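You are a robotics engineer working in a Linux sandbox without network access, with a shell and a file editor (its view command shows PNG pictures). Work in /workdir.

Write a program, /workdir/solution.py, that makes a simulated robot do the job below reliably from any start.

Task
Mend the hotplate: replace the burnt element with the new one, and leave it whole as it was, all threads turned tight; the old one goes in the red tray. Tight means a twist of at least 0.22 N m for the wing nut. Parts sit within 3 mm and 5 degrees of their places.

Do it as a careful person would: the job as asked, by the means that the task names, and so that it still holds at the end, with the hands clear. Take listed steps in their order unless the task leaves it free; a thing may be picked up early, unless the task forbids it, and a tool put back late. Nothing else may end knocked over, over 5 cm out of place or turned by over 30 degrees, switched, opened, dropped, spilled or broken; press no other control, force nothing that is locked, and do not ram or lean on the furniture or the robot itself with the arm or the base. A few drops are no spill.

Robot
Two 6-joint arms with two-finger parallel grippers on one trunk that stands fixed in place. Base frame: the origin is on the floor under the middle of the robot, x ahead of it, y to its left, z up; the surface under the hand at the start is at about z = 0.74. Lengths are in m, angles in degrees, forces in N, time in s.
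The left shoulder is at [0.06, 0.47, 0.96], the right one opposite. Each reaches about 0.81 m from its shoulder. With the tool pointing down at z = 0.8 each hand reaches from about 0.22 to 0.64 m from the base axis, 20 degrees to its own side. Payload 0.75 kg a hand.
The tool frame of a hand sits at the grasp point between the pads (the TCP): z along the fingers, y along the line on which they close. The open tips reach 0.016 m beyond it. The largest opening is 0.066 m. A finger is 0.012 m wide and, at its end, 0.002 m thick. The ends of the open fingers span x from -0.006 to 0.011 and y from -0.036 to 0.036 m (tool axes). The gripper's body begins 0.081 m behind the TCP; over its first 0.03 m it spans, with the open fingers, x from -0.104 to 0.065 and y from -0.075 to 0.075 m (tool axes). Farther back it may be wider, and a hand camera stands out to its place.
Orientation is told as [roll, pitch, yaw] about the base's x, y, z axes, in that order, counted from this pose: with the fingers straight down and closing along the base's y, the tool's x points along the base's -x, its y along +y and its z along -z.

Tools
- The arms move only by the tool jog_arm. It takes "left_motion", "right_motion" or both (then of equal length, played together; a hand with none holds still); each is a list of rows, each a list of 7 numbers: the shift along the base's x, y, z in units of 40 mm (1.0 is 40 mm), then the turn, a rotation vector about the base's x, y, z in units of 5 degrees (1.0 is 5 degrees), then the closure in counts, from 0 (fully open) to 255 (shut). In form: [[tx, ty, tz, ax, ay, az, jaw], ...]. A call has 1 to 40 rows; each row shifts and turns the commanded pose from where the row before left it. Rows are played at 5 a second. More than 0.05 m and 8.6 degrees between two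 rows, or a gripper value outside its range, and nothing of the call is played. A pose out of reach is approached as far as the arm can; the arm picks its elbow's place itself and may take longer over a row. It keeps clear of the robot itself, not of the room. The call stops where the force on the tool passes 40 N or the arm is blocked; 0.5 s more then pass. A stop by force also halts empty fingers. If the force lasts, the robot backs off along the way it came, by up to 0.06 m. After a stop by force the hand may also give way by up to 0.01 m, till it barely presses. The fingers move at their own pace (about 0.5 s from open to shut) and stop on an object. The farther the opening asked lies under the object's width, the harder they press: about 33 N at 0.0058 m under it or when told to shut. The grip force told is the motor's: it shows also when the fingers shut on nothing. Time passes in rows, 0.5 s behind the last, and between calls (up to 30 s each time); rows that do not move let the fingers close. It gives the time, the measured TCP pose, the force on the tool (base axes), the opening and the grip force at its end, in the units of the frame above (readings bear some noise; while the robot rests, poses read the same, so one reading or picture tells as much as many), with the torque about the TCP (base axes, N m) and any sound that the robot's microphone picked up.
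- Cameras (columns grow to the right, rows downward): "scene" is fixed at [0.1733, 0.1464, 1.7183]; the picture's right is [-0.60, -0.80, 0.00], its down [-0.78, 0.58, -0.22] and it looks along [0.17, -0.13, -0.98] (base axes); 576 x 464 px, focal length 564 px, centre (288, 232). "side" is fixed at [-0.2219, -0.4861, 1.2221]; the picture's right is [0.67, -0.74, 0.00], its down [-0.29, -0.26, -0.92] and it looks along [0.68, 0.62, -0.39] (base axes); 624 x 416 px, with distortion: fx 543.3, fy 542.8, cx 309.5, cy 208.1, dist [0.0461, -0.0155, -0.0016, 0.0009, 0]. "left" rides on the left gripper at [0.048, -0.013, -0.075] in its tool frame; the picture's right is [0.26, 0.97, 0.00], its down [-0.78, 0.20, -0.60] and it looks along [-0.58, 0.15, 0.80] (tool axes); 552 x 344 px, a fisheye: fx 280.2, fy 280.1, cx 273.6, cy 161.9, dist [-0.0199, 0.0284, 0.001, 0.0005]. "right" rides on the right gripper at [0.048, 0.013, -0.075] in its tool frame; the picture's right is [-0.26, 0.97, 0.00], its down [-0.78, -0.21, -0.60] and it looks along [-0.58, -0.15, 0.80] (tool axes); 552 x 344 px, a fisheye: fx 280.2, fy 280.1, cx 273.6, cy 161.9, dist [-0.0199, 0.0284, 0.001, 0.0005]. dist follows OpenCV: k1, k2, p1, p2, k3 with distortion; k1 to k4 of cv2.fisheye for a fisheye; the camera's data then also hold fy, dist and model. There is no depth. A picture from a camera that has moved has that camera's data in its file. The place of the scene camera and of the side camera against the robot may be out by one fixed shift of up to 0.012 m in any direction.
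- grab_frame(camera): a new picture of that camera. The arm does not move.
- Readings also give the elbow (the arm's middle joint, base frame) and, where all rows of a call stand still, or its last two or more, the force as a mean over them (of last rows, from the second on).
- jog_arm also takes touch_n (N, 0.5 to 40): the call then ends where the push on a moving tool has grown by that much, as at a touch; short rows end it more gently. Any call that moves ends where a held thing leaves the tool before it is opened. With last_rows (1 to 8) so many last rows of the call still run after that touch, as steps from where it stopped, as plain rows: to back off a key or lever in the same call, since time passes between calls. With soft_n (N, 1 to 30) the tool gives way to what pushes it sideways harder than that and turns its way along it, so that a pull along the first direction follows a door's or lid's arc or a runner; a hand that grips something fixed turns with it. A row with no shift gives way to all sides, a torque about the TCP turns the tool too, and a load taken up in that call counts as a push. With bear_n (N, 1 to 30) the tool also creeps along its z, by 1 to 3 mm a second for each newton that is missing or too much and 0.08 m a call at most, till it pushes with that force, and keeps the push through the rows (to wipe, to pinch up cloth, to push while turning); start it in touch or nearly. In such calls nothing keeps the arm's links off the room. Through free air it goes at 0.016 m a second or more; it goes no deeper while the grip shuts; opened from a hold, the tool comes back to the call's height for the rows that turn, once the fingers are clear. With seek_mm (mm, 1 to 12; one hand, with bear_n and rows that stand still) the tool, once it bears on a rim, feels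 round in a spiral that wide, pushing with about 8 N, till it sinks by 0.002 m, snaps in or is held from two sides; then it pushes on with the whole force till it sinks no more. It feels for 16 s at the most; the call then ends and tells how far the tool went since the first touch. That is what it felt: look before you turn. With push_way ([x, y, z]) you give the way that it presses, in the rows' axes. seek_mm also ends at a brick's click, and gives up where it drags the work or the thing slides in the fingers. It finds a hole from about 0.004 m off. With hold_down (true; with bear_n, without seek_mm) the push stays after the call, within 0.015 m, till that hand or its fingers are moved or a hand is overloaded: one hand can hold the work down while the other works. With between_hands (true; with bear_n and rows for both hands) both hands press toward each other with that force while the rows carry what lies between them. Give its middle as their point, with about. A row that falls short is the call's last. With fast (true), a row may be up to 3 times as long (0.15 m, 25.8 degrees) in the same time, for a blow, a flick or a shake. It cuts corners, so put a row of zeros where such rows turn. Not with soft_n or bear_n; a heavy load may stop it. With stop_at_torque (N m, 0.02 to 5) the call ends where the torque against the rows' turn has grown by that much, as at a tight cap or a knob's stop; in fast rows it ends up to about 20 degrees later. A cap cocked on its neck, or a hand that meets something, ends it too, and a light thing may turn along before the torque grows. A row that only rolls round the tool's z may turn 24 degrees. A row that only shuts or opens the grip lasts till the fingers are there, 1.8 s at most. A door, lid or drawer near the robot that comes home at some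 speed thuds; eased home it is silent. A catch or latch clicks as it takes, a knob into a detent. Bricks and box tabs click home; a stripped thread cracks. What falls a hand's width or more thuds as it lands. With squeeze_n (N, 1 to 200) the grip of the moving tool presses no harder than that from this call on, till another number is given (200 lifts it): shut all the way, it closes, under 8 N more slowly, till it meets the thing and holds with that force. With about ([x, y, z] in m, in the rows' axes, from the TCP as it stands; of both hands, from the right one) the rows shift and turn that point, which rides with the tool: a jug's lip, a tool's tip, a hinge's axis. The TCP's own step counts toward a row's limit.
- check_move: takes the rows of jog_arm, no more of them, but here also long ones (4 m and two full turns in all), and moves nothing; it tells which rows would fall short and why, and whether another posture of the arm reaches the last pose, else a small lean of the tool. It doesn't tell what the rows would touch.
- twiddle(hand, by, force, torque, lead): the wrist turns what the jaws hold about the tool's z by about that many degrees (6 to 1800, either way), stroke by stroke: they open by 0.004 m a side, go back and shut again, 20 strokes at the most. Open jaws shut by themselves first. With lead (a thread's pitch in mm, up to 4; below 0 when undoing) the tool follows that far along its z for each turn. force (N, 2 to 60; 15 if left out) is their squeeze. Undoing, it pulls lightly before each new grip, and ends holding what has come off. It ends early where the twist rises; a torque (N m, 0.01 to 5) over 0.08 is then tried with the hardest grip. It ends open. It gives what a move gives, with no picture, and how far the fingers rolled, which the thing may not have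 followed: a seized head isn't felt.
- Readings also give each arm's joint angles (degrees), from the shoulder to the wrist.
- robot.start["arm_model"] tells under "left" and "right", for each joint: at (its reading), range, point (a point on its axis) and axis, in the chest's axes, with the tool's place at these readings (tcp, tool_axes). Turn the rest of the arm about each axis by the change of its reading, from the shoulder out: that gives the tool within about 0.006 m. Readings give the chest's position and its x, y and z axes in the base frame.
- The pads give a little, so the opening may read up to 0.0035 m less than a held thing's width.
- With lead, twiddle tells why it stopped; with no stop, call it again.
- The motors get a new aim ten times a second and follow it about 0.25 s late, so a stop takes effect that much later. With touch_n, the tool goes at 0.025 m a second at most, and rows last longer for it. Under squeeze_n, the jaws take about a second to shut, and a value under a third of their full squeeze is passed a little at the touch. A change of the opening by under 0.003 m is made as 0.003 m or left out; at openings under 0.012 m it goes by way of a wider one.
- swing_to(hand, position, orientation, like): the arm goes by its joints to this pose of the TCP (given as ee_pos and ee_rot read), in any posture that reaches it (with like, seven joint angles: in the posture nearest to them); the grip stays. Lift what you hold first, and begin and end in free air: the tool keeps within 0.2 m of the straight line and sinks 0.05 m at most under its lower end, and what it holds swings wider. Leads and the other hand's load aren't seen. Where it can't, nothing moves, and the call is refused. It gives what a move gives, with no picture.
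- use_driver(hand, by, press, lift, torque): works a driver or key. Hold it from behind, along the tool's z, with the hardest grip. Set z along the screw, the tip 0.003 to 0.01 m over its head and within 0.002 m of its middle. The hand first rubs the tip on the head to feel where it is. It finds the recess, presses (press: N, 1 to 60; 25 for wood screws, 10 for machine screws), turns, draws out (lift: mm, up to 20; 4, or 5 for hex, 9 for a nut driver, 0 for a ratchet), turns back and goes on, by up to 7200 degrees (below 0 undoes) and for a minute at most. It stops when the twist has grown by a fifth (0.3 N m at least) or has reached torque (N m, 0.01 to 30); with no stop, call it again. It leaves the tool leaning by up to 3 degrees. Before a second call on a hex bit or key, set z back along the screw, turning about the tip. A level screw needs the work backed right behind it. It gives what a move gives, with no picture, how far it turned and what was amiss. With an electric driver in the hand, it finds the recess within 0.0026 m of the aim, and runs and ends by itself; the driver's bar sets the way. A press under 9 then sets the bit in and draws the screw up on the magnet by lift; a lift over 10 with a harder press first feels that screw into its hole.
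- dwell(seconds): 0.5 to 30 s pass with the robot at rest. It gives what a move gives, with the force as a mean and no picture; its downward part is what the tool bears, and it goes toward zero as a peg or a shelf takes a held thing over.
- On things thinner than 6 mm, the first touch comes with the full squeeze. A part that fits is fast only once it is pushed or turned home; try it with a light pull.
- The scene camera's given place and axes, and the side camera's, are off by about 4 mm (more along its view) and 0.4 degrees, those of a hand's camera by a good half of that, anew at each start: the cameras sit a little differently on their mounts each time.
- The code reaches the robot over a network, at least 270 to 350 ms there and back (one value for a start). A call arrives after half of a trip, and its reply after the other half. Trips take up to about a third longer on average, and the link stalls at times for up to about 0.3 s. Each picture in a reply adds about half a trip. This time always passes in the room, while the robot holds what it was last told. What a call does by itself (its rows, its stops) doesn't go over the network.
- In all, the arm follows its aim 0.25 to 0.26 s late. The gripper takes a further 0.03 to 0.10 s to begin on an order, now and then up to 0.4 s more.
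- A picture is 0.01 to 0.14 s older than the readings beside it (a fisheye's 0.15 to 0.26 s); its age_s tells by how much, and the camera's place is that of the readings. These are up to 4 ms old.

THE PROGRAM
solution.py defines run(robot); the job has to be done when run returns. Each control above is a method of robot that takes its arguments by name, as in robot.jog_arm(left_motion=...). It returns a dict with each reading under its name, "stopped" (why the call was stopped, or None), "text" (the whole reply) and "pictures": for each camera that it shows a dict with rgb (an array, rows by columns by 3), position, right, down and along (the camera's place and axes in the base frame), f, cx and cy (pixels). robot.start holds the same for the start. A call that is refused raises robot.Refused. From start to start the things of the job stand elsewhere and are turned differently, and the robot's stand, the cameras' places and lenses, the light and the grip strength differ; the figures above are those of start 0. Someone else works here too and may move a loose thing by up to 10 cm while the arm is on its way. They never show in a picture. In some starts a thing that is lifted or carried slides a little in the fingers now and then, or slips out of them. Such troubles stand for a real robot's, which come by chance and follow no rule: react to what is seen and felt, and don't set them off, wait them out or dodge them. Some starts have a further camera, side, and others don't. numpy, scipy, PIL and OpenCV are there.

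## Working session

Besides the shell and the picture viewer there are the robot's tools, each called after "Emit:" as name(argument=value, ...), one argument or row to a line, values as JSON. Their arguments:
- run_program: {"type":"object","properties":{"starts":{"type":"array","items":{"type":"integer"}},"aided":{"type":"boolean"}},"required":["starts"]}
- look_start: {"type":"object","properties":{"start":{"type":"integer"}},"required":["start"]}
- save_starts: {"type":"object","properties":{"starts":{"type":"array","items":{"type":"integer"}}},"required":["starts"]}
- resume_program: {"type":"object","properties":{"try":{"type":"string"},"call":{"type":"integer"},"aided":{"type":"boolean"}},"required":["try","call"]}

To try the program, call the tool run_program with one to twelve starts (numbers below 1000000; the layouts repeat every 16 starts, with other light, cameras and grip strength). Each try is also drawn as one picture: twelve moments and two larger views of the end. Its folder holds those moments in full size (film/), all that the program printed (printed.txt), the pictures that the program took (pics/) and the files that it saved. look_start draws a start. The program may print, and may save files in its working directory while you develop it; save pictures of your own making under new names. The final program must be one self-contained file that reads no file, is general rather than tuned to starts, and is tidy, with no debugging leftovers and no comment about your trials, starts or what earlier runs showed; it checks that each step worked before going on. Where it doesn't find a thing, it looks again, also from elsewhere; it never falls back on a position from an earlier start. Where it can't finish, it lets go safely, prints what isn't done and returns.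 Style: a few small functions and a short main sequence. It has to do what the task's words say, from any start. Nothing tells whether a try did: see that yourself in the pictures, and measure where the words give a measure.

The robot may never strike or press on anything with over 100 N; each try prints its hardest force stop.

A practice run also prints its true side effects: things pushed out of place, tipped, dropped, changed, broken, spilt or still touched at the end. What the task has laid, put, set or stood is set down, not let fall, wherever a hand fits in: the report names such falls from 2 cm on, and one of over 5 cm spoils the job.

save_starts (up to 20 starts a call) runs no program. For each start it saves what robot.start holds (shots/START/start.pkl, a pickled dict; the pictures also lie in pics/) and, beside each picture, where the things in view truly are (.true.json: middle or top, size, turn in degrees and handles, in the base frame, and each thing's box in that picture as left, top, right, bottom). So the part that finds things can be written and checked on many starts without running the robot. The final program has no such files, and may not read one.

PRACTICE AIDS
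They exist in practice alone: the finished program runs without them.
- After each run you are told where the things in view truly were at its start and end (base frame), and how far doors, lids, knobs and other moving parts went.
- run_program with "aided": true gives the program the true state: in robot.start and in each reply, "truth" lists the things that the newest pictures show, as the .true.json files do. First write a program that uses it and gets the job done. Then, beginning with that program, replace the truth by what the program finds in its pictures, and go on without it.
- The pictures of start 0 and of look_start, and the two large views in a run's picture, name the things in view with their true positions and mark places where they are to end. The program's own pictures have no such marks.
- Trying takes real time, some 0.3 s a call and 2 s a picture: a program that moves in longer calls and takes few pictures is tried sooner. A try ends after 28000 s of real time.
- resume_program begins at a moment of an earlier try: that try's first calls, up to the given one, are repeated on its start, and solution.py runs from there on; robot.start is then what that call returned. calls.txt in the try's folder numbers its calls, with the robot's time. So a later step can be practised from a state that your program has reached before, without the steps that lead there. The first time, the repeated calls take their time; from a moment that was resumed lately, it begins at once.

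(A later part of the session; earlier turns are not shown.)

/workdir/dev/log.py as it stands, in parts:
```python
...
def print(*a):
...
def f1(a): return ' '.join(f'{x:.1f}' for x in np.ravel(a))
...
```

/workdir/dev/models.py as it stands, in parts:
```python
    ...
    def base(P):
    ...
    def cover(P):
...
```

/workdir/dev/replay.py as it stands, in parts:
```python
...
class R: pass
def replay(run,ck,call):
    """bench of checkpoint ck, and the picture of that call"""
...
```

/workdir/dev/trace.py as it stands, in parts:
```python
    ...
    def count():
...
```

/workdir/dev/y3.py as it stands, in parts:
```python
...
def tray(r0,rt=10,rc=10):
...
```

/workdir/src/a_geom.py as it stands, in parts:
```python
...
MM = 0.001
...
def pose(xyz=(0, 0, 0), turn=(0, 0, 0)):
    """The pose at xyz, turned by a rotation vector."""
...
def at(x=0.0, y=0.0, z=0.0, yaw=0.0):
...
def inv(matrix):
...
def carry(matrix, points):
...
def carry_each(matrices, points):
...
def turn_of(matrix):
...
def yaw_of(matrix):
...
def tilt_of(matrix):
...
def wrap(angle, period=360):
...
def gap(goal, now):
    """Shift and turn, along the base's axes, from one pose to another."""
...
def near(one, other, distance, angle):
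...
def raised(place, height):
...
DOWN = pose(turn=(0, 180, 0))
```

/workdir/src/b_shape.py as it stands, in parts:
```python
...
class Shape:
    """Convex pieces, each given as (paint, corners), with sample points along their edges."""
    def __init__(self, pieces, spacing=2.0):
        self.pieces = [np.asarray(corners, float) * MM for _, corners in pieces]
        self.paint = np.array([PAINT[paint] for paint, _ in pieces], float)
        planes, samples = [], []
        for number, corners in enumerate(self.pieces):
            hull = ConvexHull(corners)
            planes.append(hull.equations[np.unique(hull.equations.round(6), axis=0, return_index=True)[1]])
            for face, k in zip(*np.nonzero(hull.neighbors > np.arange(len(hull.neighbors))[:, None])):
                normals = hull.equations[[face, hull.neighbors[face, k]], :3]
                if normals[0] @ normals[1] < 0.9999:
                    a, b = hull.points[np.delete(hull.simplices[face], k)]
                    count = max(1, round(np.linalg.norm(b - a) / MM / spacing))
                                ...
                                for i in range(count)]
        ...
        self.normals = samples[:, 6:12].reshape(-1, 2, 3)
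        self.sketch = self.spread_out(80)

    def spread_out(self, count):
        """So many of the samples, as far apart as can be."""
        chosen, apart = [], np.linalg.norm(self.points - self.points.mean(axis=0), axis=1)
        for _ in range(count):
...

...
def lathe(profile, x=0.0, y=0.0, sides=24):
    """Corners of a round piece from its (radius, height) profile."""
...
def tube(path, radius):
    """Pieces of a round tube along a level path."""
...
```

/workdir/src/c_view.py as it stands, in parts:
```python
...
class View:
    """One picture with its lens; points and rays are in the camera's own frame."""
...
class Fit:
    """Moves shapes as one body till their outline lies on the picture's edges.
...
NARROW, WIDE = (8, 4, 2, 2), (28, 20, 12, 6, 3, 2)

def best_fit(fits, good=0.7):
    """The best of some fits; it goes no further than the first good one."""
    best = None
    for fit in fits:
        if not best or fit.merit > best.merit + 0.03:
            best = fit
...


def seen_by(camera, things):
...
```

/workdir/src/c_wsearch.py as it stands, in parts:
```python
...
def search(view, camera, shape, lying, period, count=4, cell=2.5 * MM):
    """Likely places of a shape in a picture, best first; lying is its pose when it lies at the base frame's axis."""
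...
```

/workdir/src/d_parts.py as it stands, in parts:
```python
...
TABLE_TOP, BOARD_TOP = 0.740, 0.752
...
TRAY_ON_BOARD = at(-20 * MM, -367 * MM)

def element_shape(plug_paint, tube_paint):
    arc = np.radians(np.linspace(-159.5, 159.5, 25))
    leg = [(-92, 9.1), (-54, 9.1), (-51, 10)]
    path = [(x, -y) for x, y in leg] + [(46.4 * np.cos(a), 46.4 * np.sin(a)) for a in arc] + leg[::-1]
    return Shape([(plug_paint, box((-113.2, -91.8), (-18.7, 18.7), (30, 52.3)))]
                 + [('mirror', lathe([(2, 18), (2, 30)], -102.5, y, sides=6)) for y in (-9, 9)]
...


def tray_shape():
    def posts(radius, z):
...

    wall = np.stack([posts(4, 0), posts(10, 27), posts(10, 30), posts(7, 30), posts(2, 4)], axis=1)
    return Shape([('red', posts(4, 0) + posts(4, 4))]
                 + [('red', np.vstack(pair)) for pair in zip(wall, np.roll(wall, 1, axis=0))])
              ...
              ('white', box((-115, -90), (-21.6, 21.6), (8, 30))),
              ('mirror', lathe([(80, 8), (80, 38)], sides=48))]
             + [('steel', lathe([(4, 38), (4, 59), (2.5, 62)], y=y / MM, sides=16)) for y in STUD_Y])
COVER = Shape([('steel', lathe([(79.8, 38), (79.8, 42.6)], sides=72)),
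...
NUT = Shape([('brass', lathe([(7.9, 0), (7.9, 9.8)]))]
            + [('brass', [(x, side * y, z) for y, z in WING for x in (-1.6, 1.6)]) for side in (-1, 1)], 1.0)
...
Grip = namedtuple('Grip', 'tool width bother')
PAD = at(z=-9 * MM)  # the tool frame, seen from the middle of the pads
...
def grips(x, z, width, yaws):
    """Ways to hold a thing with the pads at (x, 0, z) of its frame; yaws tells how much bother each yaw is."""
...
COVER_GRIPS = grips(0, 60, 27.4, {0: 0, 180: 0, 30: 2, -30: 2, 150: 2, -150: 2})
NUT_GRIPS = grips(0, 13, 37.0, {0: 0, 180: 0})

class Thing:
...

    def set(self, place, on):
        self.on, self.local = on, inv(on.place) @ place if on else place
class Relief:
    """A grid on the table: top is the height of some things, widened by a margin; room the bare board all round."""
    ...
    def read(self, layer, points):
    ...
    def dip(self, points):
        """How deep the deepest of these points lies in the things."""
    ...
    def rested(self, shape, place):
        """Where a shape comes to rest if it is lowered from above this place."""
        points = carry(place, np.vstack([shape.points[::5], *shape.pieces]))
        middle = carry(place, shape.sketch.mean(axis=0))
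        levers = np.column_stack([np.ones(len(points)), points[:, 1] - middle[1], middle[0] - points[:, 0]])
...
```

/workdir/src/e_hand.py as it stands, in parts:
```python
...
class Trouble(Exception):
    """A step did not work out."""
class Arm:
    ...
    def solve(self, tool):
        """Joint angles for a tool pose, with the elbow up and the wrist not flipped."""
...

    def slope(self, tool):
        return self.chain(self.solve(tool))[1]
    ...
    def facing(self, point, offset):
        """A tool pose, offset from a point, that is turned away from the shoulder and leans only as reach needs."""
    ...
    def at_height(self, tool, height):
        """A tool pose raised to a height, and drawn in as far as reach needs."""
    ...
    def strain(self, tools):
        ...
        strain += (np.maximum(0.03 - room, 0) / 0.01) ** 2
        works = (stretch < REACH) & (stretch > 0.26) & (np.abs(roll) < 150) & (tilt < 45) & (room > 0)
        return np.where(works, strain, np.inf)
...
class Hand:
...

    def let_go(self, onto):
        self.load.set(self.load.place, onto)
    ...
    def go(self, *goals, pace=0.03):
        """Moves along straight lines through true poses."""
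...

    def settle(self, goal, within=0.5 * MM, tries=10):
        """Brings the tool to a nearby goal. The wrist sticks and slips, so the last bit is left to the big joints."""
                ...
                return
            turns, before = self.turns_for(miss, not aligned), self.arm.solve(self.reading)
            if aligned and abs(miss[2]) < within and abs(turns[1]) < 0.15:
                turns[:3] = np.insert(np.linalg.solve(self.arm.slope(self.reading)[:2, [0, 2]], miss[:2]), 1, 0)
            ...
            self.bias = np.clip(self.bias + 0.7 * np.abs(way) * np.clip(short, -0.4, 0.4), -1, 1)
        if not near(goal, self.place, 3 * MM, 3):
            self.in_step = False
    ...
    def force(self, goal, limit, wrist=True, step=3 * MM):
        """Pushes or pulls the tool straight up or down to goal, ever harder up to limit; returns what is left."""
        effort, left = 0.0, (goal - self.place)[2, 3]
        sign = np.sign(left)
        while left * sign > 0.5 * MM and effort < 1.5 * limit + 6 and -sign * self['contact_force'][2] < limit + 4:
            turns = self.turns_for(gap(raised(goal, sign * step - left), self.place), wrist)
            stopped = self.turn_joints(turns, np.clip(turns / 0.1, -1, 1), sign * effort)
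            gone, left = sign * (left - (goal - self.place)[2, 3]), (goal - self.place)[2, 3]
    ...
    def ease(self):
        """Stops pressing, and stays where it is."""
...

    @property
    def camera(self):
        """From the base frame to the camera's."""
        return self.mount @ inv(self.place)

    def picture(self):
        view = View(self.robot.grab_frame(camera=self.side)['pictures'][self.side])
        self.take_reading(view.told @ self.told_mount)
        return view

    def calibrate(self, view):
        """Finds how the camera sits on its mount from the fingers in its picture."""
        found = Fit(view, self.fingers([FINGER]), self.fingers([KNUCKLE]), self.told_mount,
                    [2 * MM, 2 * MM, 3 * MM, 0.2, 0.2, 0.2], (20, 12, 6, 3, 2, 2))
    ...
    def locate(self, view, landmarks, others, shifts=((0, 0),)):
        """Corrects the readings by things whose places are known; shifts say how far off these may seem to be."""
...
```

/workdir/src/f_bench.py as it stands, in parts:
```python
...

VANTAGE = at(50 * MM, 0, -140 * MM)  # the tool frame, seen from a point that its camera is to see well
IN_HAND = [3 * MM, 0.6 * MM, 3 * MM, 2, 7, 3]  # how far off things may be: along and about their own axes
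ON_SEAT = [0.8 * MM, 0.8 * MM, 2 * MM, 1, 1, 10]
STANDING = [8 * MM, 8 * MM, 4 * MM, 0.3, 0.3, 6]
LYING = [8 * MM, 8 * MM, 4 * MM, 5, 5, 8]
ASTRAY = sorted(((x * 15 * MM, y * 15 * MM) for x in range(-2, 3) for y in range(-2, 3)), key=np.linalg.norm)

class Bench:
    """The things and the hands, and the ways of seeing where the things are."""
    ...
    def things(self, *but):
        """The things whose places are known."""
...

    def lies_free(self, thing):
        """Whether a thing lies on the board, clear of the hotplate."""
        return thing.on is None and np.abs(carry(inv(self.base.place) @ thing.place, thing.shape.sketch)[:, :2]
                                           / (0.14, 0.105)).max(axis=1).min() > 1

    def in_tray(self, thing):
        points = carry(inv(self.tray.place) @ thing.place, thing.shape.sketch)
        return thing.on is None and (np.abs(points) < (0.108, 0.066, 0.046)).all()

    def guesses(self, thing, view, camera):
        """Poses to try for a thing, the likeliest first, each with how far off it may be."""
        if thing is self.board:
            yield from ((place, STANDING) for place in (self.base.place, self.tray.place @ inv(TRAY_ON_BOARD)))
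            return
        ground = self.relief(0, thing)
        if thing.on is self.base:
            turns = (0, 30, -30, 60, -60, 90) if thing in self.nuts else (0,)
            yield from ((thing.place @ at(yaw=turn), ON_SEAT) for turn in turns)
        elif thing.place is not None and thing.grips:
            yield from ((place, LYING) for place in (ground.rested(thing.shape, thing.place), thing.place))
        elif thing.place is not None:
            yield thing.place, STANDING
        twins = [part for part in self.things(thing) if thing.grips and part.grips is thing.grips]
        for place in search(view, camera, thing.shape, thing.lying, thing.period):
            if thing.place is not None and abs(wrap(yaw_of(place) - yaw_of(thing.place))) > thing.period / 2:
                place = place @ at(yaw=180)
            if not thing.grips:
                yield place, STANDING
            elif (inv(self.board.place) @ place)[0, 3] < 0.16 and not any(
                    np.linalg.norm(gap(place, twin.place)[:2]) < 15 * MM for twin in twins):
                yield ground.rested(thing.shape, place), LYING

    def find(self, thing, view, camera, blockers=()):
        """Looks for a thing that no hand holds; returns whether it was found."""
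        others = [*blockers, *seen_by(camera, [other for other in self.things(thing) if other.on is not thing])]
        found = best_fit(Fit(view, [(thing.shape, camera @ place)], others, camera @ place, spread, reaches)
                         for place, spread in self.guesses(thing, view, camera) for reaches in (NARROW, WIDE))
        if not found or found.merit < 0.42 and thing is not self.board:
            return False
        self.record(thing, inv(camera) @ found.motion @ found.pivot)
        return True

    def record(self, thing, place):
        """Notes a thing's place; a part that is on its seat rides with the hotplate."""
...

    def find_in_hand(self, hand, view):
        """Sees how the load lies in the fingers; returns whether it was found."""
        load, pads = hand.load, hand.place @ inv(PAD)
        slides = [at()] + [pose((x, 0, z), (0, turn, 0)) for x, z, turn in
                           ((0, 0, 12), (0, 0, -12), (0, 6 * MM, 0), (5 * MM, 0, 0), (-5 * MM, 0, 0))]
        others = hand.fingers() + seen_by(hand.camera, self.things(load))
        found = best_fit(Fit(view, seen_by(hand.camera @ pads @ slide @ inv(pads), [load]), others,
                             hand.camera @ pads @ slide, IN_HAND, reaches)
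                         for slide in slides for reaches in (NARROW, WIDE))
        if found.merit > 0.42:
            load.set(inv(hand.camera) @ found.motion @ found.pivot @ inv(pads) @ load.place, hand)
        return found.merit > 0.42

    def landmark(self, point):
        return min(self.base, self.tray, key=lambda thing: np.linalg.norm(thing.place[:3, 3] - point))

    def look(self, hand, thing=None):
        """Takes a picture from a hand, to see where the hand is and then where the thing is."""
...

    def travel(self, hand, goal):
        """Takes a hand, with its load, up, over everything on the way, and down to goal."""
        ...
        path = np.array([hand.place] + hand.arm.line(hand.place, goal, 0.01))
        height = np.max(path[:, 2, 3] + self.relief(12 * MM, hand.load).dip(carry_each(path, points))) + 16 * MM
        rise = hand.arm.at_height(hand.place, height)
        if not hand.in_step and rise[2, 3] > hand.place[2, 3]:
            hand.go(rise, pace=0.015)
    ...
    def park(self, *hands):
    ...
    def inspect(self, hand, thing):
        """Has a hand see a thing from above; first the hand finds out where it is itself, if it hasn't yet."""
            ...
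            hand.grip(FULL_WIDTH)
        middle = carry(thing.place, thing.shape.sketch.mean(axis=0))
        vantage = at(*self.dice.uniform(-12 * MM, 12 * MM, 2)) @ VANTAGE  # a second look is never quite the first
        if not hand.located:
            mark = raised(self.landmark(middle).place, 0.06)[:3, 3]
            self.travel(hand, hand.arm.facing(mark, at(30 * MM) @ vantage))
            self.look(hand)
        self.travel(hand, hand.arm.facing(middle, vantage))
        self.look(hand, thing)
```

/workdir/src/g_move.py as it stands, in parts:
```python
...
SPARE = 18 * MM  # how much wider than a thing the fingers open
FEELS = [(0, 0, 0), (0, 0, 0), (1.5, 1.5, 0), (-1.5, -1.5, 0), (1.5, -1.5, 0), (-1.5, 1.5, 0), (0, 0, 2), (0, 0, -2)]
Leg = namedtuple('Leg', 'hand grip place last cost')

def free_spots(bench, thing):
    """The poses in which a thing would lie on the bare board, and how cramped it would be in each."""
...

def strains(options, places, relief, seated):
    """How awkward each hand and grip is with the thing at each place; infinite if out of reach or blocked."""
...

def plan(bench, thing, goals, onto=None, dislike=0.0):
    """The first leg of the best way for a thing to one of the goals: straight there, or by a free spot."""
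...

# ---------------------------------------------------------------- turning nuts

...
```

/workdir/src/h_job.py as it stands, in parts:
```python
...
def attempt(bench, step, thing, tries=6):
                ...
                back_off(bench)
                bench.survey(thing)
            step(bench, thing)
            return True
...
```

```bash
cd /workdir && cat > dev/sub.py <<'E'
def sub(f,a,b):
    f='/workdir/src/'+f; s=open(f).read(); assert s.count(a)==1,(f,a[:60],s.count(a)); open(f,'w').write(s.replace(a,b))
def between(f,a,b,new):
    """replace from a up to (not including) b"""
    f='/workdir/src/'+f; s=open(f).read(); assert s.count(a)==1,(f,a,s.count(a)); i=s.index(a); j=s.index(b,i+1) if b else len(s); open(f,'w').write(s[:i]+new+s[j:])
E
python3 - <<'E'
import sys; sys.path.insert(0,'dev')
from sub import *
# ---- shapes
sub('b_shape.py',"        self.sketch = self.spread_out(80)\n","        self.middle = np.vstack(self.pieces).mean(axis=0)\n        self.sketch = self.spread_out(80)\n")
sub('b_shape.py',"self.points - self.points.mean(axis=0)","self.points - self.middle")
f='d_parts.py'
sub(f,"wall = np.stack([posts(4, 0), posts(10, 27), posts(10, 30), posts(7, 30), posts(2, 4)], axis=1)\n    return Shape([('red', posts(4, 0) + posts(4, 4))]",
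      "wall = np.stack([posts(7, 0), posts(10, 27), posts(10, 30), posts(7, 30), posts(4, 4)], axis=1)\n    return Shape([('red', posts(7, 0) + posts(7, 4))]")
sub(f,'''def element_shape(plug_paint, tube_paint):
    arc = np.radians(np.linspace(-159.5, 159.5, 25))
    leg = [(-92, 9.1), (-54, 9.1), (-51, 10)]
    path = [(x, -y) for x, y in leg] + [(46.4 * np.cos(a), 46.4 * np.sin(a)) for a in arc] + leg[::-1]
''','''def arc(radius, end, count):
    return [(radius * np.cos(a), radius * np.sin(a)) for a in np.radians(np.linspace(-end, end, count))]


def element_shape(plug_paint, tube_paint):
    leg = [(-92, 9.1), (-54, 9.1), (-51, 10)]
    path = [(x, -y) for x, y in leg] + arc(46.4, 159.5, 25) + leg[::-1]
''')
sub(f,'''              ('mirror', lathe([(80, 8), (80, 38)], sides=48))]
''','''              ('mirror', lathe([(80, 8), (80, 29)], sides=48))]
             + [('mirror', piece) for piece in tube([(x, y, 34) for x, y in arc(76.5, 165, 17)], 4)]
''')
between(f,"NUT_GRIPS = ","    @property\n    def place",'''NUT_GRIPS = grips(0, 13, 37.0, {0: 0, 180: 0}) + grips(0, 11.5, 15.0, {90: 14, -90: 14})
# A toppled nut is taken by its wing tips with a corner of the fingers on the ground, leaning toward its top.
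SIDE_GRIPS = [Grip(pose(turn=(0, lean, 0)) @ at(yaw=yaw) @ DOWN @ at(-corner * MM, 0, -16 * MM), 36 * MM, 0)
              for yaw, corner, leans in ((0, -1.5, (3, 25, 31, 37)), (180, 8.4, (3, 35, 42, 48))) for lean in leans]
ON_ITS_SIDE = [pose(turn=(0, tilt, 0)) @ at(yaw=roll) for tilt, roll in ((90, 18), (90, -18), (115, 0))]


class Thing:
    """Something on the bench. It rides with what it is on, a hand or another thing.

    period is the turn after which it looks the same; depth is how far it rises from its seat till it is free,
    and effort the most force that this or the way back may take. stances are the ways it can lie on the board.
    """

    def __init__(self, name, shape, period=360, ways=(), depth=0.0, effort=8):
        self.name, self.shape, self.period, self.grips = name, shape, period, ways
        self.depth, self.effort = depth, effort
        self.on = self.local = self.seat = None
        self.stances = [raised(Relief([]).rested(shape, stance), BOARD_TOP - TABLE_TOP)
                        for stance in [at()] + ON_ITS_SIDE * (shape is NUT)]
        self.lying = self.stances[0]

''')
sub(f,'''    def set(self, place, on):''','''    @property
    def toppled(self):
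        return self.on is None and tilt_of(self.place) > 50

    @property
    def handle(self):
        """The frame of its grips: its own, or a level one on the ground under the wings of a toppled nut."""
        if not self.toppled:
            return self.place
        ground, axis = carry(self.place, self.shape.points)[:, 2].min(), self.place[:3, 2]
        return at(*carry(self.place, (0, 0, 14 * MM))[:2], ground, np.degrees(np.arctan2(axis[1], axis[0])))

    def set(self, place, on):''')
sub(f,"middle = carry(place, shape.sketch.mean(axis=0))","middle = carry(place, shape.middle)")
open('src/'+f,'a').write('''
    def drawn_up(self, shape, place, eye):
        """The highest pose at which a shape touches the things and looks from eye as it would at place."""
        way = eye - carry(place, shape.middle)
        lifted = np.array([at(*way * height / way[2]) @ place for height in np.arange(0.05, -MM, -2.5 * MM)])
        return lifted[np.argmax(self.dip(carry_each(lifted, shape.sketch)) > -2 * MM)]
''')
# ---- hand
f='e_hand.py'
sub(f,'''    def slope(self, tool):''','''    def manages(self, tool):
        """Whether a tool pose leaves every joint some room, with the wrist well bent."""
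        try:
            joints = self.solve(tool)
        except Trouble:
            return False
        return joints[4] > 18 and (np.abs(joints - self.limits.mean(axis=1)) < np.ptp(self.limits, axis=1) / 2 - 10).all()

    def slope(self, tool):''')
sub(f,"(tilt < 45)","(tilt < 54)")
between(f,"    def settle(","            turns, before =",'''    def settle(self, goal, within=0.5 * MM, tries=15):
        """Brings the tool to a nearby goal. The wrist sticks and slips, so the last bit is left to the big joints."""
        for attempt in range(tries):
            miss, slack = gap(goal, self.place), within * (1 + attempt / 7)
            aligned = np.linalg.norm(miss[3:]) < min(1300 * slack, 2)
            if aligned and np.linalg.norm(miss[:3] * (1, 1, 0.4)) < slack:
                return
''')
sub(f,"abs(miss[2]) < within and","abs(miss[2]) < slack and")
sub(f,"if not near(goal, self.place, 3 * MM, 3):","if not near(goal, self.place, 4 * MM, 3):")
sub(f,'''        sign = np.sign(left)
        while left * sign > 0.5 * MM and effort < 1.5 * limit + 6 and -sign * self['contact_force'][2] < limit + 4:
''','''        sign = np.sign(left)
        most = limit + (13 if sign > 0 else 4)  # the joints' friction reads as force, too
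        while left * sign > 0.5 * MM and effort < 1.5 * limit + 6 and -sign * self['contact_force'][2] < most:
''')
sub(f,'''    def let_go(self, onto):''','''    def slide(self):
        """How far the load has slid or turned in the fingers since they shut, in mm or degrees."""
        moved = inv(self.hold.tool) @ inv(self.load.local)
        return max(np.linalg.norm(moved[:3, 3]) / MM, np.linalg.norm(turn_of(moved)) / 2)

    def let_go(self, onto):''')
# ---- bench
f='f_bench.py'
between(f,"    def lies_free(","    def record(",'''    def lies_free(self, thing):
        """Whether a thing lies on the bare board, clear of all else."""
        relief = self.relief(0, thing)
        return thing.on is None and relief.read(relief.room, carry(thing.place, thing.shape.sketch)).min() > 3 * MM

    def in_tray(self, thing):
        points = carry(inv(self.tray.place) @ thing.place, thing.shape.sketch)
        return thing.on is None and (np.abs(points) < (0.108, 0.066, 0.06)).all()

    def expected(self, thing):
        """Poses to try for a thing where it should be, each with how far off it may be."""
        if thing is self.board:
            return [(place, STANDING) for place in (self.base.place, self.tray.place @ inv(TRAY_ON_BOARD))]
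        if thing.on is self.base:
            turns = (0, 30, -30, 60, -60, 90) if thing in self.nuts else (0,)
            return [(thing.place @ at(yaw=turn), ON_SEAT) for turn in turns]
        if thing.place is None or not thing.grips:
            return [(thing.place, STANDING)] * (thing.place is not None)
        return [(Relief(self.things(thing)).rested(thing.shape, thing.place), LYING), (thing.place, LYING)]

    def spotted(self, thing, view, camera):
        """Poses to try for a thing anywhere in a picture, each with how far off it may be."""
        ground = Relief(self.things(thing))
        twins = [part for part in self.things(thing) if thing.grips and part.grips is thing.grips]
        for stance in thing.stances * (thing is not self.board):
            for place in search(view, camera, thing.shape, stance, thing.period if stance is thing.lying else 360):
                if thing.place is not None and abs(wrap(yaw_of(place) - yaw_of(thing.place))) > thing.period / 2:
                    place = place @ at(yaw=180)
                if not thing.grips:
                    yield place, STANDING
                    continue
                higher = ground.drawn_up(thing.shape, place, inv(camera)[:3, 3])
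                for guess in [place] + [higher] * (not near(higher, place, 12 * MM, 1)):
                    taken = any(np.linalg.norm(gap(guess, twin.place)[:2]) < 15 * MM for twin in twins)
                    if not taken and (inv(self.board.place) @ guess)[0, 3] < 0.16:
                        yield ground.rested(thing.shape, guess), LYING

    def find(self, thing, view, camera, blockers=()):
        """Looks for a thing that no hand holds; returns whether it was found."""
        def fits(guesses):
            return (Fit(view, [(thing.shape, camera @ place)], others, camera @ place, spread, reaches)
                    for place, spread in guesses for reaches in (NARROW, WIDE))

        others = [*blockers, *seen_by(camera, [other for other in self.things(thing) if other.on is not thing])]
        found = best_fit(fits(self.expected(thing)))
        if not found or found.share < 0.7:
            found = best_fit(fits(self.spotted(thing, view, camera)), 0.9, found)
        if not found or found.merit < 0.42 and thing is not self.board:
            return False
        self.record(thing, inv(camera) @ found.motion @ found.pivot)
        return True

''')
sub('c_view.py','''def best_fit(fits, good=0.7):
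    """The best of some fits; it goes no further than the first good one."""
    best = None
''','''def best_fit(fits, good=0.7, best=None):
    """The best of some fits; it goes no further than the first good one."""
''')
between(f,"    def find_in_hand(","    def landmark(",'''    def find_in_hand(self, hand, view):
        """Sees how the load lies in the fingers."""
        load, pads = hand.load, hand.place @ inv(PAD)
        others = hand.fingers() + seen_by(hand.camera, self.things(load))
        found = best_fit(Fit(view, seen_by(hand.camera @ pads @ slide @ inv(pads), [load]), others,
                             hand.camera @ pads @ slide, IN_HAND, reaches)
                         for slide in SLIDES for reaches in (NARROW, WIDE))
        if found.merit > 0.42:
            load.set(inv(hand.camera) @ found.motion @ found.pivot @ inv(pads) @ load.place, hand)

''')
sub(f,"ASTRAY = ",'''SLIDES = [pose((x * MM, 0, z * MM), (0, turn, 0)) for x, z, turn in
          ((0, 0, 0), (0, 0, 12), (0, 0, -12), (0, 6, 0), (5, 0, 0), (-5, 0, 0), (0, 13, 0), (0, 0, 25), (0, 0, -25))]
ASTRAY = ''')
between(f,"    def look(self","    def travel(",'''    def orient(self, hand, view):
        """Sees in a hand's picture where that hand is; returns the landmark if that is not where it should be."""
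        mark = self.landmark(hand.place[:3, 3])
        marks = [mark] + [self.cover] * (self.cover.on is mark)
        if not hand.calibrated and not hand.load:
            hand.calibrate(view)
        if not hand.located:
            hand.locate(view, marks, self.things(*marks), ASTRAY)
        if hand.located and hand.load is not self.cover and np.linalg.norm(gap(mark.place, hand.place)[:2]) < 0.24:
            found = hand.locate(view, marks, self.things(*marks))
            return mark if found.count > 150 and found.share < 0.4 else None
        return None

    def look(self, hand, thing=None, onto=None):
        """Takes a picture from a hand, to see where the hand is and then where the thing is."""
        view = hand.picture()
        astray = self.orient(hand, view)
        if not hand.located or astray and astray is onto:
            raise Trouble(f'the {hand.side} camera does not see the {self.landmark(hand.place[:3, 3]).name}')
        if thing and thing is hand.load:
            self.find_in_hand(hand, view)
        elif thing and not self.find(thing, view, hand.camera, hand.fingers()):
            raise Trouble(f'the {hand.side} camera does not see the {thing.name}')

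    def sights(self):
        """Pictures of the bench: from the fixed cameras with the arms out of the way, and then from the hands."""
        self.park(*self.hands)
        for name in self.cameras:
            view = View(self.robot.grab_frame(camera=name)['pictures'][name])
            yield view, inv(view.told), []
        for hand in self.hands:
            for x, share in [] if hand.load else [(0.38, 0.4), (0.38, 0.8), (0.36, 0.0)]:
                point = np.array([x, share * hand.arm.shoulder[1], BOARD_TOP + 0.05])
                self.travel(hand, hand.arm.facing(point, self.vantage()))
                view = hand.picture()
                if self.base.place is not None and self.tray.place is not None:
                    self.orient(hand, view)
                yield view, hand.camera, hand.fingers()

    def survey(self, wanted, closely=False):
        """Finds the things on the bench anew, and looks on till it has the wanted one and all that is unknown.

        With closely, a wanted thing that lies about counts as found only when a hand's camera has seen it.
        """
        missing = [self.base, self.tray, self.board]
        missing += [part for part in self.parts if part.on is None or part is wanted and not self.holder(part)]
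        needed = [thing for thing in missing if thing in (self.base, wanted) or thing.place is None]
        for hand in self.hands:
            hand.located = hand.located and bool(hand.load)
        for view, camera, fingers in self.sights():
            for thing in list(missing):
                ready = thing in (self.base, self.tray) or self.base not in missing and self.tray.place is not None
                too_far = closely and thing is wanted and thing.on is None and not fingers
                if ready and not too_far and self.find(thing, view, camera, fingers):
                    missing.remove(thing)
            needed = [thing for thing in needed if thing in missing]
            if not needed:
                return
        raise Trouble('no camera sees the ' + ' or the '.join(thing.name for thing in needed))

    def vantage(self):
        """The tool frame, seen from a point that its camera is to see well; no two are quite the same."""
        return at(50 * MM, 0, -140 * MM) @ at(*self.dice.uniform(-12 * MM, 12 * MM, 2))

''')
sub(f,"VANTAGE = at(50 * MM, 0, -140 * MM)  # the tool frame, seen from a point that its camera is to see well\n","")
sub(f,"        vantage = at(*self.dice.uniform(-12 * MM, 12 * MM, 2)) @ VANTAGE  # a second look is never quite the first\n","")
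sub(f,"at(30 * MM) @ vantage))","at(30 * MM) @ self.vantage()))")
sub(f,"facing(middle, vantage))","facing(middle, self.vantage()))")
sub(f,"middle = carry(thing.place, thing.shape.sketch.mean(axis=0))","middle = carry(thing.place, thing.shape.sketch).mean(axis=0)")
sub(f,"        height = np.max(path[:, 2, 3] + self.relief(12 * MM, hand.load).dip(carry_each(path, points))) + 16 * MM\n",
"        height = np.max(path[:, 2, 3] + self.relief(12 * MM, hand.load).dip(carry_each(path, points)))\n        height += (26 if hand.load else 16) * MM\n")
# ---- moving
f='g_move.py'
between(f,"def free_spots(","def strains(",'''def free_spots(bench, thing, stance, period):
    """The poses in which a thing would lie on the bare board in a stance, and how unhandy each of them is."""
    relief = bench.relief(0, thing)
    spots = np.array([bench.board.place @ at(x, y, -BOARD_TOP, yaw) @ stance
                      for x in np.arange(-0.19, 0.12, 0.02) for y in np.arange(-0.41, 0.42, 0.02)
                      for yaw in range(0, period, 15)])
    room = relief.read(relief.room, carry_each(spots, thing.shape.sketch)).min(axis=1)
    way = np.linalg.norm(carry_each(spots, thing.shape.middle[None])[:, 0] - thing.place[:3, 3], axis=1)
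    return spots[room > 10 * MM], ((np.maximum(35 * MM - room, 0) / (15 * MM)) ** 2 + 4 * way)[room > 10 * MM]


''')
between(f,"def plan(","# ---------------------------------------------------------------- turning nuts",'''def best_leg(bench, thing, places, dislike, seating, stance):
    """The first leg of the best way for a thing to one of the places: straight there, or lying in a stance between."""
    relief, holder = bench.relief(3 * MM, thing), bench.holder(thing)
    handle = inv(thing.place) @ thing.handle
    options = [(hand, grip) for hand in bench.hands for grip in (SIDE_GRIPS if thing.toppled else thing.grips)]
    start = strains(options, thing.handle[None], relief, thing.on is bench.base)
    for row, (hand, grip) in zip(start, options):
        if holder or np.isfinite(row[0]) and not hand.arm.manages(thing.handle @ grip.tool):
            row[0] = np.inf
    if holder:
        loose = (max(holder.slide() - 6, 0) / 3) ** 2
        options.append((holder, Grip(inv(thing.local), holder.hold.width, holder.hold.bother + loose)))
        start = np.append(start, [[0]], axis=0)
    end = strains(options, places @ handle, relief, seating) + dislike
    costs, last = start + end, True
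    if stance is not None and costs.min(initial=np.inf) > 6:
        spots, unhandy = free_spots(bench, thing, stance, 360 if thing.toppled else thing.period)
        between = strains(options, spots @ handle, relief, False) + unhandy / 2
        relayed = start + between + (between + end.min(axis=1, keepdims=True, initial=np.inf)).min(axis=0) + 2
        if relayed.min(initial=np.inf) < costs.min(initial=np.inf):
            costs, last, places = relayed, False, spots
    for option, place in zip(*np.unravel_index(np.argsort(costs, axis=None)[:500], costs.shape)):
        hand, grip = options[option]
        if np.isfinite(costs[option, place]) and hand.arm.manages(places[place] @ handle @ grip.tool):
            return Leg(hand, grip, places[place], last, costs[option, place])
    return None


def righting_leg(bench, nut):
    """A leg that stands a toppled nut up, or nearly so: let go on the rim of its foot, it drops upright."""
    spots, unhandy = (values[::7] for values in free_spots(bench, nut, nut.lying, 360))
    leans, level = np.array([0, 10, 18, 24, 30]), nut.place @ inv(nut.handle)
    along = inv(nut.place)[:3, :3] @ (0, 0, -1) if bench.holder(nut) is None else (1, 0, 0)
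    return None


def plan(bench, thing, goals, onto=None, dislike=0.0):
    """The next leg of a thing's way to one of the goals, or None if there is no way."""
    leg = not thing.toppled and best_leg(bench, thing, onto.place @ goals if onto else goals, dislike,
                                         onto is bench.base, thing.lying if onto else None)
    return leg or righting_leg(bench, thing) if thing in bench.nuts else leg


def take(bench, hand, thing, grip):
    """Grips a thing and lifts it clear; returns whether it lay, and then hangs in the fingers, as planned."""
    planned = thing.handle
    hand.grip(grip.width + SPARE)
    bench.travel(hand, thing.handle @ grip.tool @ at(z=-40 * MM))
    bench.look(hand, thing)
    if not near(thing.handle, planned, 15 * MM, 12):
        return False
    hand.go(thing.handle @ grip.tool @ at(z=-7 * MM), pace=0.008)
    bench.look(hand, thing)
    if not near(thing.handle @ grip.tool, hand.place, 16 * MM, 12):
        raise Trouble(f'the {thing.name} has moved')
    hand.settle(raised(thing.handle @ grip.tool, 2.5 * MM * thing.toppled), 0.7 * MM)
    if thing.toppled:
        hand.force(raised(hand.place, -8 * MM), 4, wrist=False, step=2 * MM)
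        hand.ease()
    if abs(hand.grip(0) - grip.width) > 3 * MM:
        raise Trouble(f'the fingers missed the {thing.name}')
    was_on = thing.on
    thing.set(thing.place, hand)
    hand.load, hand.hold = thing, grip._replace(tool=inv(thing.local))
    if was_on is bench.base and hand.force(raised(hand.place, thing.depth), thing.effort) > 3 * MM:
        hand.ease()
        hand.let_go(was_on)
        raise Trouble(f'the {thing.name} does not come off')
    hand.go(hand.arm.at_height(hand.place, hand.place[2, 3] + 15 * MM), pace=0.006)
    bench.look(hand, thing)
    return hand.slide() < 5


def press_on(bench, hand, place):
    """Feels the load onto its pins or studs and presses it down till it is at place."""
    thing = hand.load
    for x, y, yaw in FEELS:
        goal = at(x * MM, y * MM) @ place @ inv(thing.local) @ at(yaw=yaw)
        hand.settle(raised(goal, thing.depth + 2.5 * MM))
        entered = hand.force(raised(goal, thing.depth - 4 * MM), 9, wrist=False, step=2 * MM) < 1.5 * MM
        if entered:
            goal[:2, 3] = hand.place[:2, 3]
            hand.force(raised(goal, -3 * MM), thing.effort)
        hand.ease()
        bench.look(hand, thing)
        if entered and thing.place[2, 3] < place[2, 3] + 3 * MM:
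            return
        hand.go(raised(place, thing.depth + 7 * MM) @ inv(thing.local), pace=0.006)
        bench.look(hand, thing, bench.base)
    raise Trouble(f'the {thing.name} does not go onto its seat')


def put(bench, hand, place, onto):
    """Sets the load down at a place, or presses it onto its seat there; returns False if it slid on the way."""
    thing, seat, slide = hand.load, onto is bench.base, hand.slide()

    def tool(height=0.0):
        return raised(place, height) @ inv(thing.local)

    bench.travel(hand, hand.arm.at_height(tool(), tool(seat * thing.depth + 24 * MM)[2, 3]))
    bench.look(hand, thing, onto)
    if hand.slide() > slide + 5:
        return False
    hand.go(tool(seat * thing.depth + 7 * MM), pace=0.006)
    bench.look(hand, thing)
    if seat:
        press_on(bench, hand, place)
    else:
        hand.settle(tool(5 * MM), 1.5 * MM)
        hand.force(tool(-5 * MM), 5)
        hand.ease()
    hand.let_go(None)
    bench.record(thing, place)
    hand.grip(hand.hold.width + SPARE)
    hand.go(hand.arm.at_height(hand.place, hand.place[2, 3] + 35 * MM), pace=0.008)
    bench.look(hand, thing)
    return True


def move(bench, thing, goals, onto=None, dislike=0.0):
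    """Brings a thing to one of the goals, which are poses on another thing or in the base frame."""
    def next_leg():
        leg = plan(bench, thing, goals, onto, dislike)
        if not leg:
            raise Trouble(f'no hand can bring the {thing.name} to its place')
        return leg

    for _ in range(9):
        leg = next_leg()
        if not bench.holder(thing):
            if not near(leg.hand.place, thing.handle @ leg.grip.tool, 0.05, 180):
                bench.inspect(leg.hand, thing)
                leg = next_leg()
            if not take(bench, leg.hand, thing, leg.grip):
                continue
        if put(bench, leg.hand, leg.place, onto if leg.last else None) and leg.last:
            return
    raise Trouble(f'the {thing.name} does not get to its place')


def set_aside(bench, thing):
    """Lays a thing well within the board, but away from its middle, where the hands pass things to each other."""
    spots, unhandy = free_spots(bench, thing, thing.lying, thing.period)
    x, y, _ = carry_each(spots, thing.shape.middle[None])[:, 0].T
    off_centre = np.maximum(np.abs(x - bench.board.place[0, 3] + 0.035) - 0.04, 0)
    move(bench, thing, spots, dislike=2 * unhandy + 30 * off_centre + 60 * np.maximum(0, 0.26 - np.abs(y)))


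''')
f='h_job.py'
sub(f,"tries=6","tries=8")
sub(f,"bench.survey(thing)\n","bench.survey(thing, closely=number % 3 == 2)\n")
E
```

```text
(no output)
```

```bash
cd /workdir && python3 - <<'E'
import sys; sys.path.insert(0,'dev')
from sub import *
f='g_move.py'
between(f,"def righting_leg(","def take(",'''def righting_leg(bench, nut):
    """A leg that stands a toppled nut up, or nearly so: let go on the rim of its foot, it drops upright."""
    spots, unhandy = (values[::7] for values in free_spots(bench, nut, nut.lying, 360))
    leans = np.array([0, 12, -12, 21, -21, 30, -30])
    places = np.vstack([spots @ pose((0, 0, 8 * MM * np.sin(np.radians(abs(lean)))), (0, lean, 0)) for lean in leans])
    stance = raised(inv(nut.handle) @ nut.place, BOARD_TOP) if nut.toppled else None
    leg = best_leg(bench, nut, places, ((leans[:, None] / 9) ** 2 + unhandy).ravel(), False, stance)
    return leg and leg._replace(last=False)


def plan(bench, thing, goals, onto=None, dislike=0.0):
    """The next leg of a thing's way to one of the goals, or None if there is no way."""
    places, stance = (onto.place @ goals, thing.lying) if onto else (goals, None)
    leg = None if thing.toppled else best_leg(bench, thing, places, dislike, onto is bench.base, stance)
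    return righting_leg(bench, thing) if thing in bench.nuts and not leg else leg


''')
sub(f,"    start = strains(options, thing.handle[None], relief, thing.on is bench.base)\n","""    sunk = max(0, BOARD_TOP - carry(thing.place, thing.shape.points)[:, 2].min())
    start = strains(options, raised(thing.handle, sunk)[None], relief, thing.on is bench.base)
""")
sub('d_parts.py',"36 * MM, 0)","36 * MM, 6)")
E
grep -n "VANTAGE\|guesses" src/*.py dev/trace.py dev/plans.py
cat > dev/y4.py <<'E'
exec(open('/workdir/dev/replay.py').read())
import time
r=R(); r.start=pickle.load(open('shots/2/start.pkl','rb')); b=Bench(r)
for s in b.nuts[0].stances: print(f1(s[:3,2]), round(tilt_of(s)), f1(s[:3,1]), f1(s[:3,3]*1000))
rng=np.random.default_rng(1)
for hx,hy in ((.39,.23),(.49,.18),(.44,.08),(.39,.03)):
    H=at(hx,hy,.752); b.base.set(H,None); b.board.set(H,None); b.tray.set(H@TRAY_ON_BOARD,None); b.new.set(H@at(0,0,0),b.base)
    for k in range(7):
        n=b.nuts[1]; X,Y=rng.uniform(-.12,.08),rng.uniform(.125,.3); n.set(at(hx+X,hy+Y,0,rng.uniform(0,360))@n.stances[1+k%3],None); out=[]
        t=time.time()
        for _ in range(3):
            leg=plan(b,n,n.seat[None],b.base)
            if not leg: out.append('NONE'); break
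            t0=n.handle@leg.grip.tool; t1=leg.place@inv(n.place)@t0
            out.append(f'{leg.hand.side[0]} pick {tilt_of(t0@DOWN):.0f} set {tilt_of(t1@DOWN):.0f} nut {tilt_of(leg.place):.0f} c{leg.cost:.0f}')
            n.set(leg.place,None)
            if not n.toppled: break
        print(hx,hy,f'{X:.2f} {Y:.2f} st{1+k%3}',out,f'{time.time()-t:.1f}s')
E
python3 dev/y4.py
```

```text
src/f_bench.py:84:        def fits(guesses):
src/f_bench.py:86:                    for place, spread in guesses for reaches in (NARROW, WIDE))
0.0 0.0 1.0 0 0.0 1.0 0.0 0.0 0.0 752.0
1.0 -0.0 0.0 90 -0.0 0.9 0.3 0.0 0.0 759.9
1.0 0.0 0.0 90 0.0 0.9 -0.3 0.0 -0.0 759.9
0.9 0.0 -0.5 119 0.0 1.0 0.0 0.3 0.0 763.7
0.39 0.23 -0.02 0.29 st1 ['l pick 37 set 42 nut 12 c24'] 0.8s
0.39 0.23 0.07 0.18 st2 ['NONE'] 0.8s
0.39 0.23 0.05 0.20 st3 ['l pick 3 set 3 nut 119 c51', 'l pick 48 set 41 nut 30 c39'] 1.4s
0.39 0.23 -0.11 0.26 st1 ['NONE'] 0.7s
0.39 0.23 -0.05 0.26 st2 ['l pick 37 set 42 nut 12 c25'] 0.7s
0.39 0.23 -0.03 0.15 st3 ['l pick 3 set 3 nut 119 c50', 'l pick 48 set 41 nut 30 c39'] 1.2s
0.39 0.23 -0.08 0.17 st1 ['l pick 25 set 46 nut 21 c26'] 0.6s
0.49 0.18 -0.06 0.21 st1 ['l pick 37 set 42 nut 12 c24'] 0.8s
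0.49 0.18 0.07 0.25 st2 ['NONE'] 0.9s
0.49 0.18 -0.06 0.15 st3 ['l pick 3 set 3 nut 119 c49', 'l pick 37 set 52 nut 30 c38'] 1.5s
0.49 0.18 -0.02 0.15 st1 ['NONE'] 0.8s
0.49 0.18 0.04 0.23 st2 ['NONE'] 0.8s
0.49 0.18 -0.11 0.22 st3 ['l pick 3 set 3 nut 119 c50', 'l pick 3 set 3 nut 119 c50', 'l pick 3 set 3 nut 119 c50'] 2.1s
0.49 0.18 -0.11 0.24 st1 ['l pick 31 set 40 nut 21 c25'] 0.8s
0.44 0.08 -0.00 0.17 st1 ['l pick 25 set 46 nut 21 c25'] 0.8s
0.44 0.08 -0.02 0.21 st2 ['l pick 25 set 46 nut 21 c26'] 0.9s
0.44 0.08 -0.09 0.27 st3 ['l pick 37 set 52 nut 30 c39'] 0.8s
0.44 0.08 0.04 0.16 st1 ['l pick 3 set 3 nut 90 c34', 'l pick 37 set 42 nut 12 c24'] 1.7s
0.44 0.08 -0.08 0.14 st2 ['l pick 3 set 3 nut 90 c34', 'l pick 37 set 42 nut 12 c24'] 1.7s
0.44 0.08 0.05 0.28 st3 ['l pick 3 set 3 nut 119 c50', 'l pick 3 set 3 nut 119 c50', 'l pick 3 set 3 nut 119 c50'] 2.2s
0.44 0.08 -0.07 0.13 st1 ['l pick 3 set 3 nut 90 c35', 'l pick 37 set 42 nut 12 c24'] 1.7s
0.39 0.03 0.02 0.27 st1 ['l pick 37 set 42 nut 12 c25'] 0.7s
0.39 0.03 -0.08 0.24 st2 ['l pick 25 set 46 nut 21 c26'] 0.8s
0.39 0.03 0.07 0.15 st3 ['l pick 48 set 41 nut 30 c39'] 0.7s
0.39 0.03 0.06 0.20 st1 ['l pick 37 set 42 nut 12 c25'] 0.8s
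0.39 0.03 -0.12 0.24 st2 ['l pick 37 set 42 nut 12 c24'] 0.8s
0.39 0.03 0.05 0.28 st3 ['l pick 37 set 52 nut 30 c39'] 0.7s
0.39 0.03 -0.07 0.26 st1 ['l pick 37 set 42 nut 12 c25'] 0.7s
```

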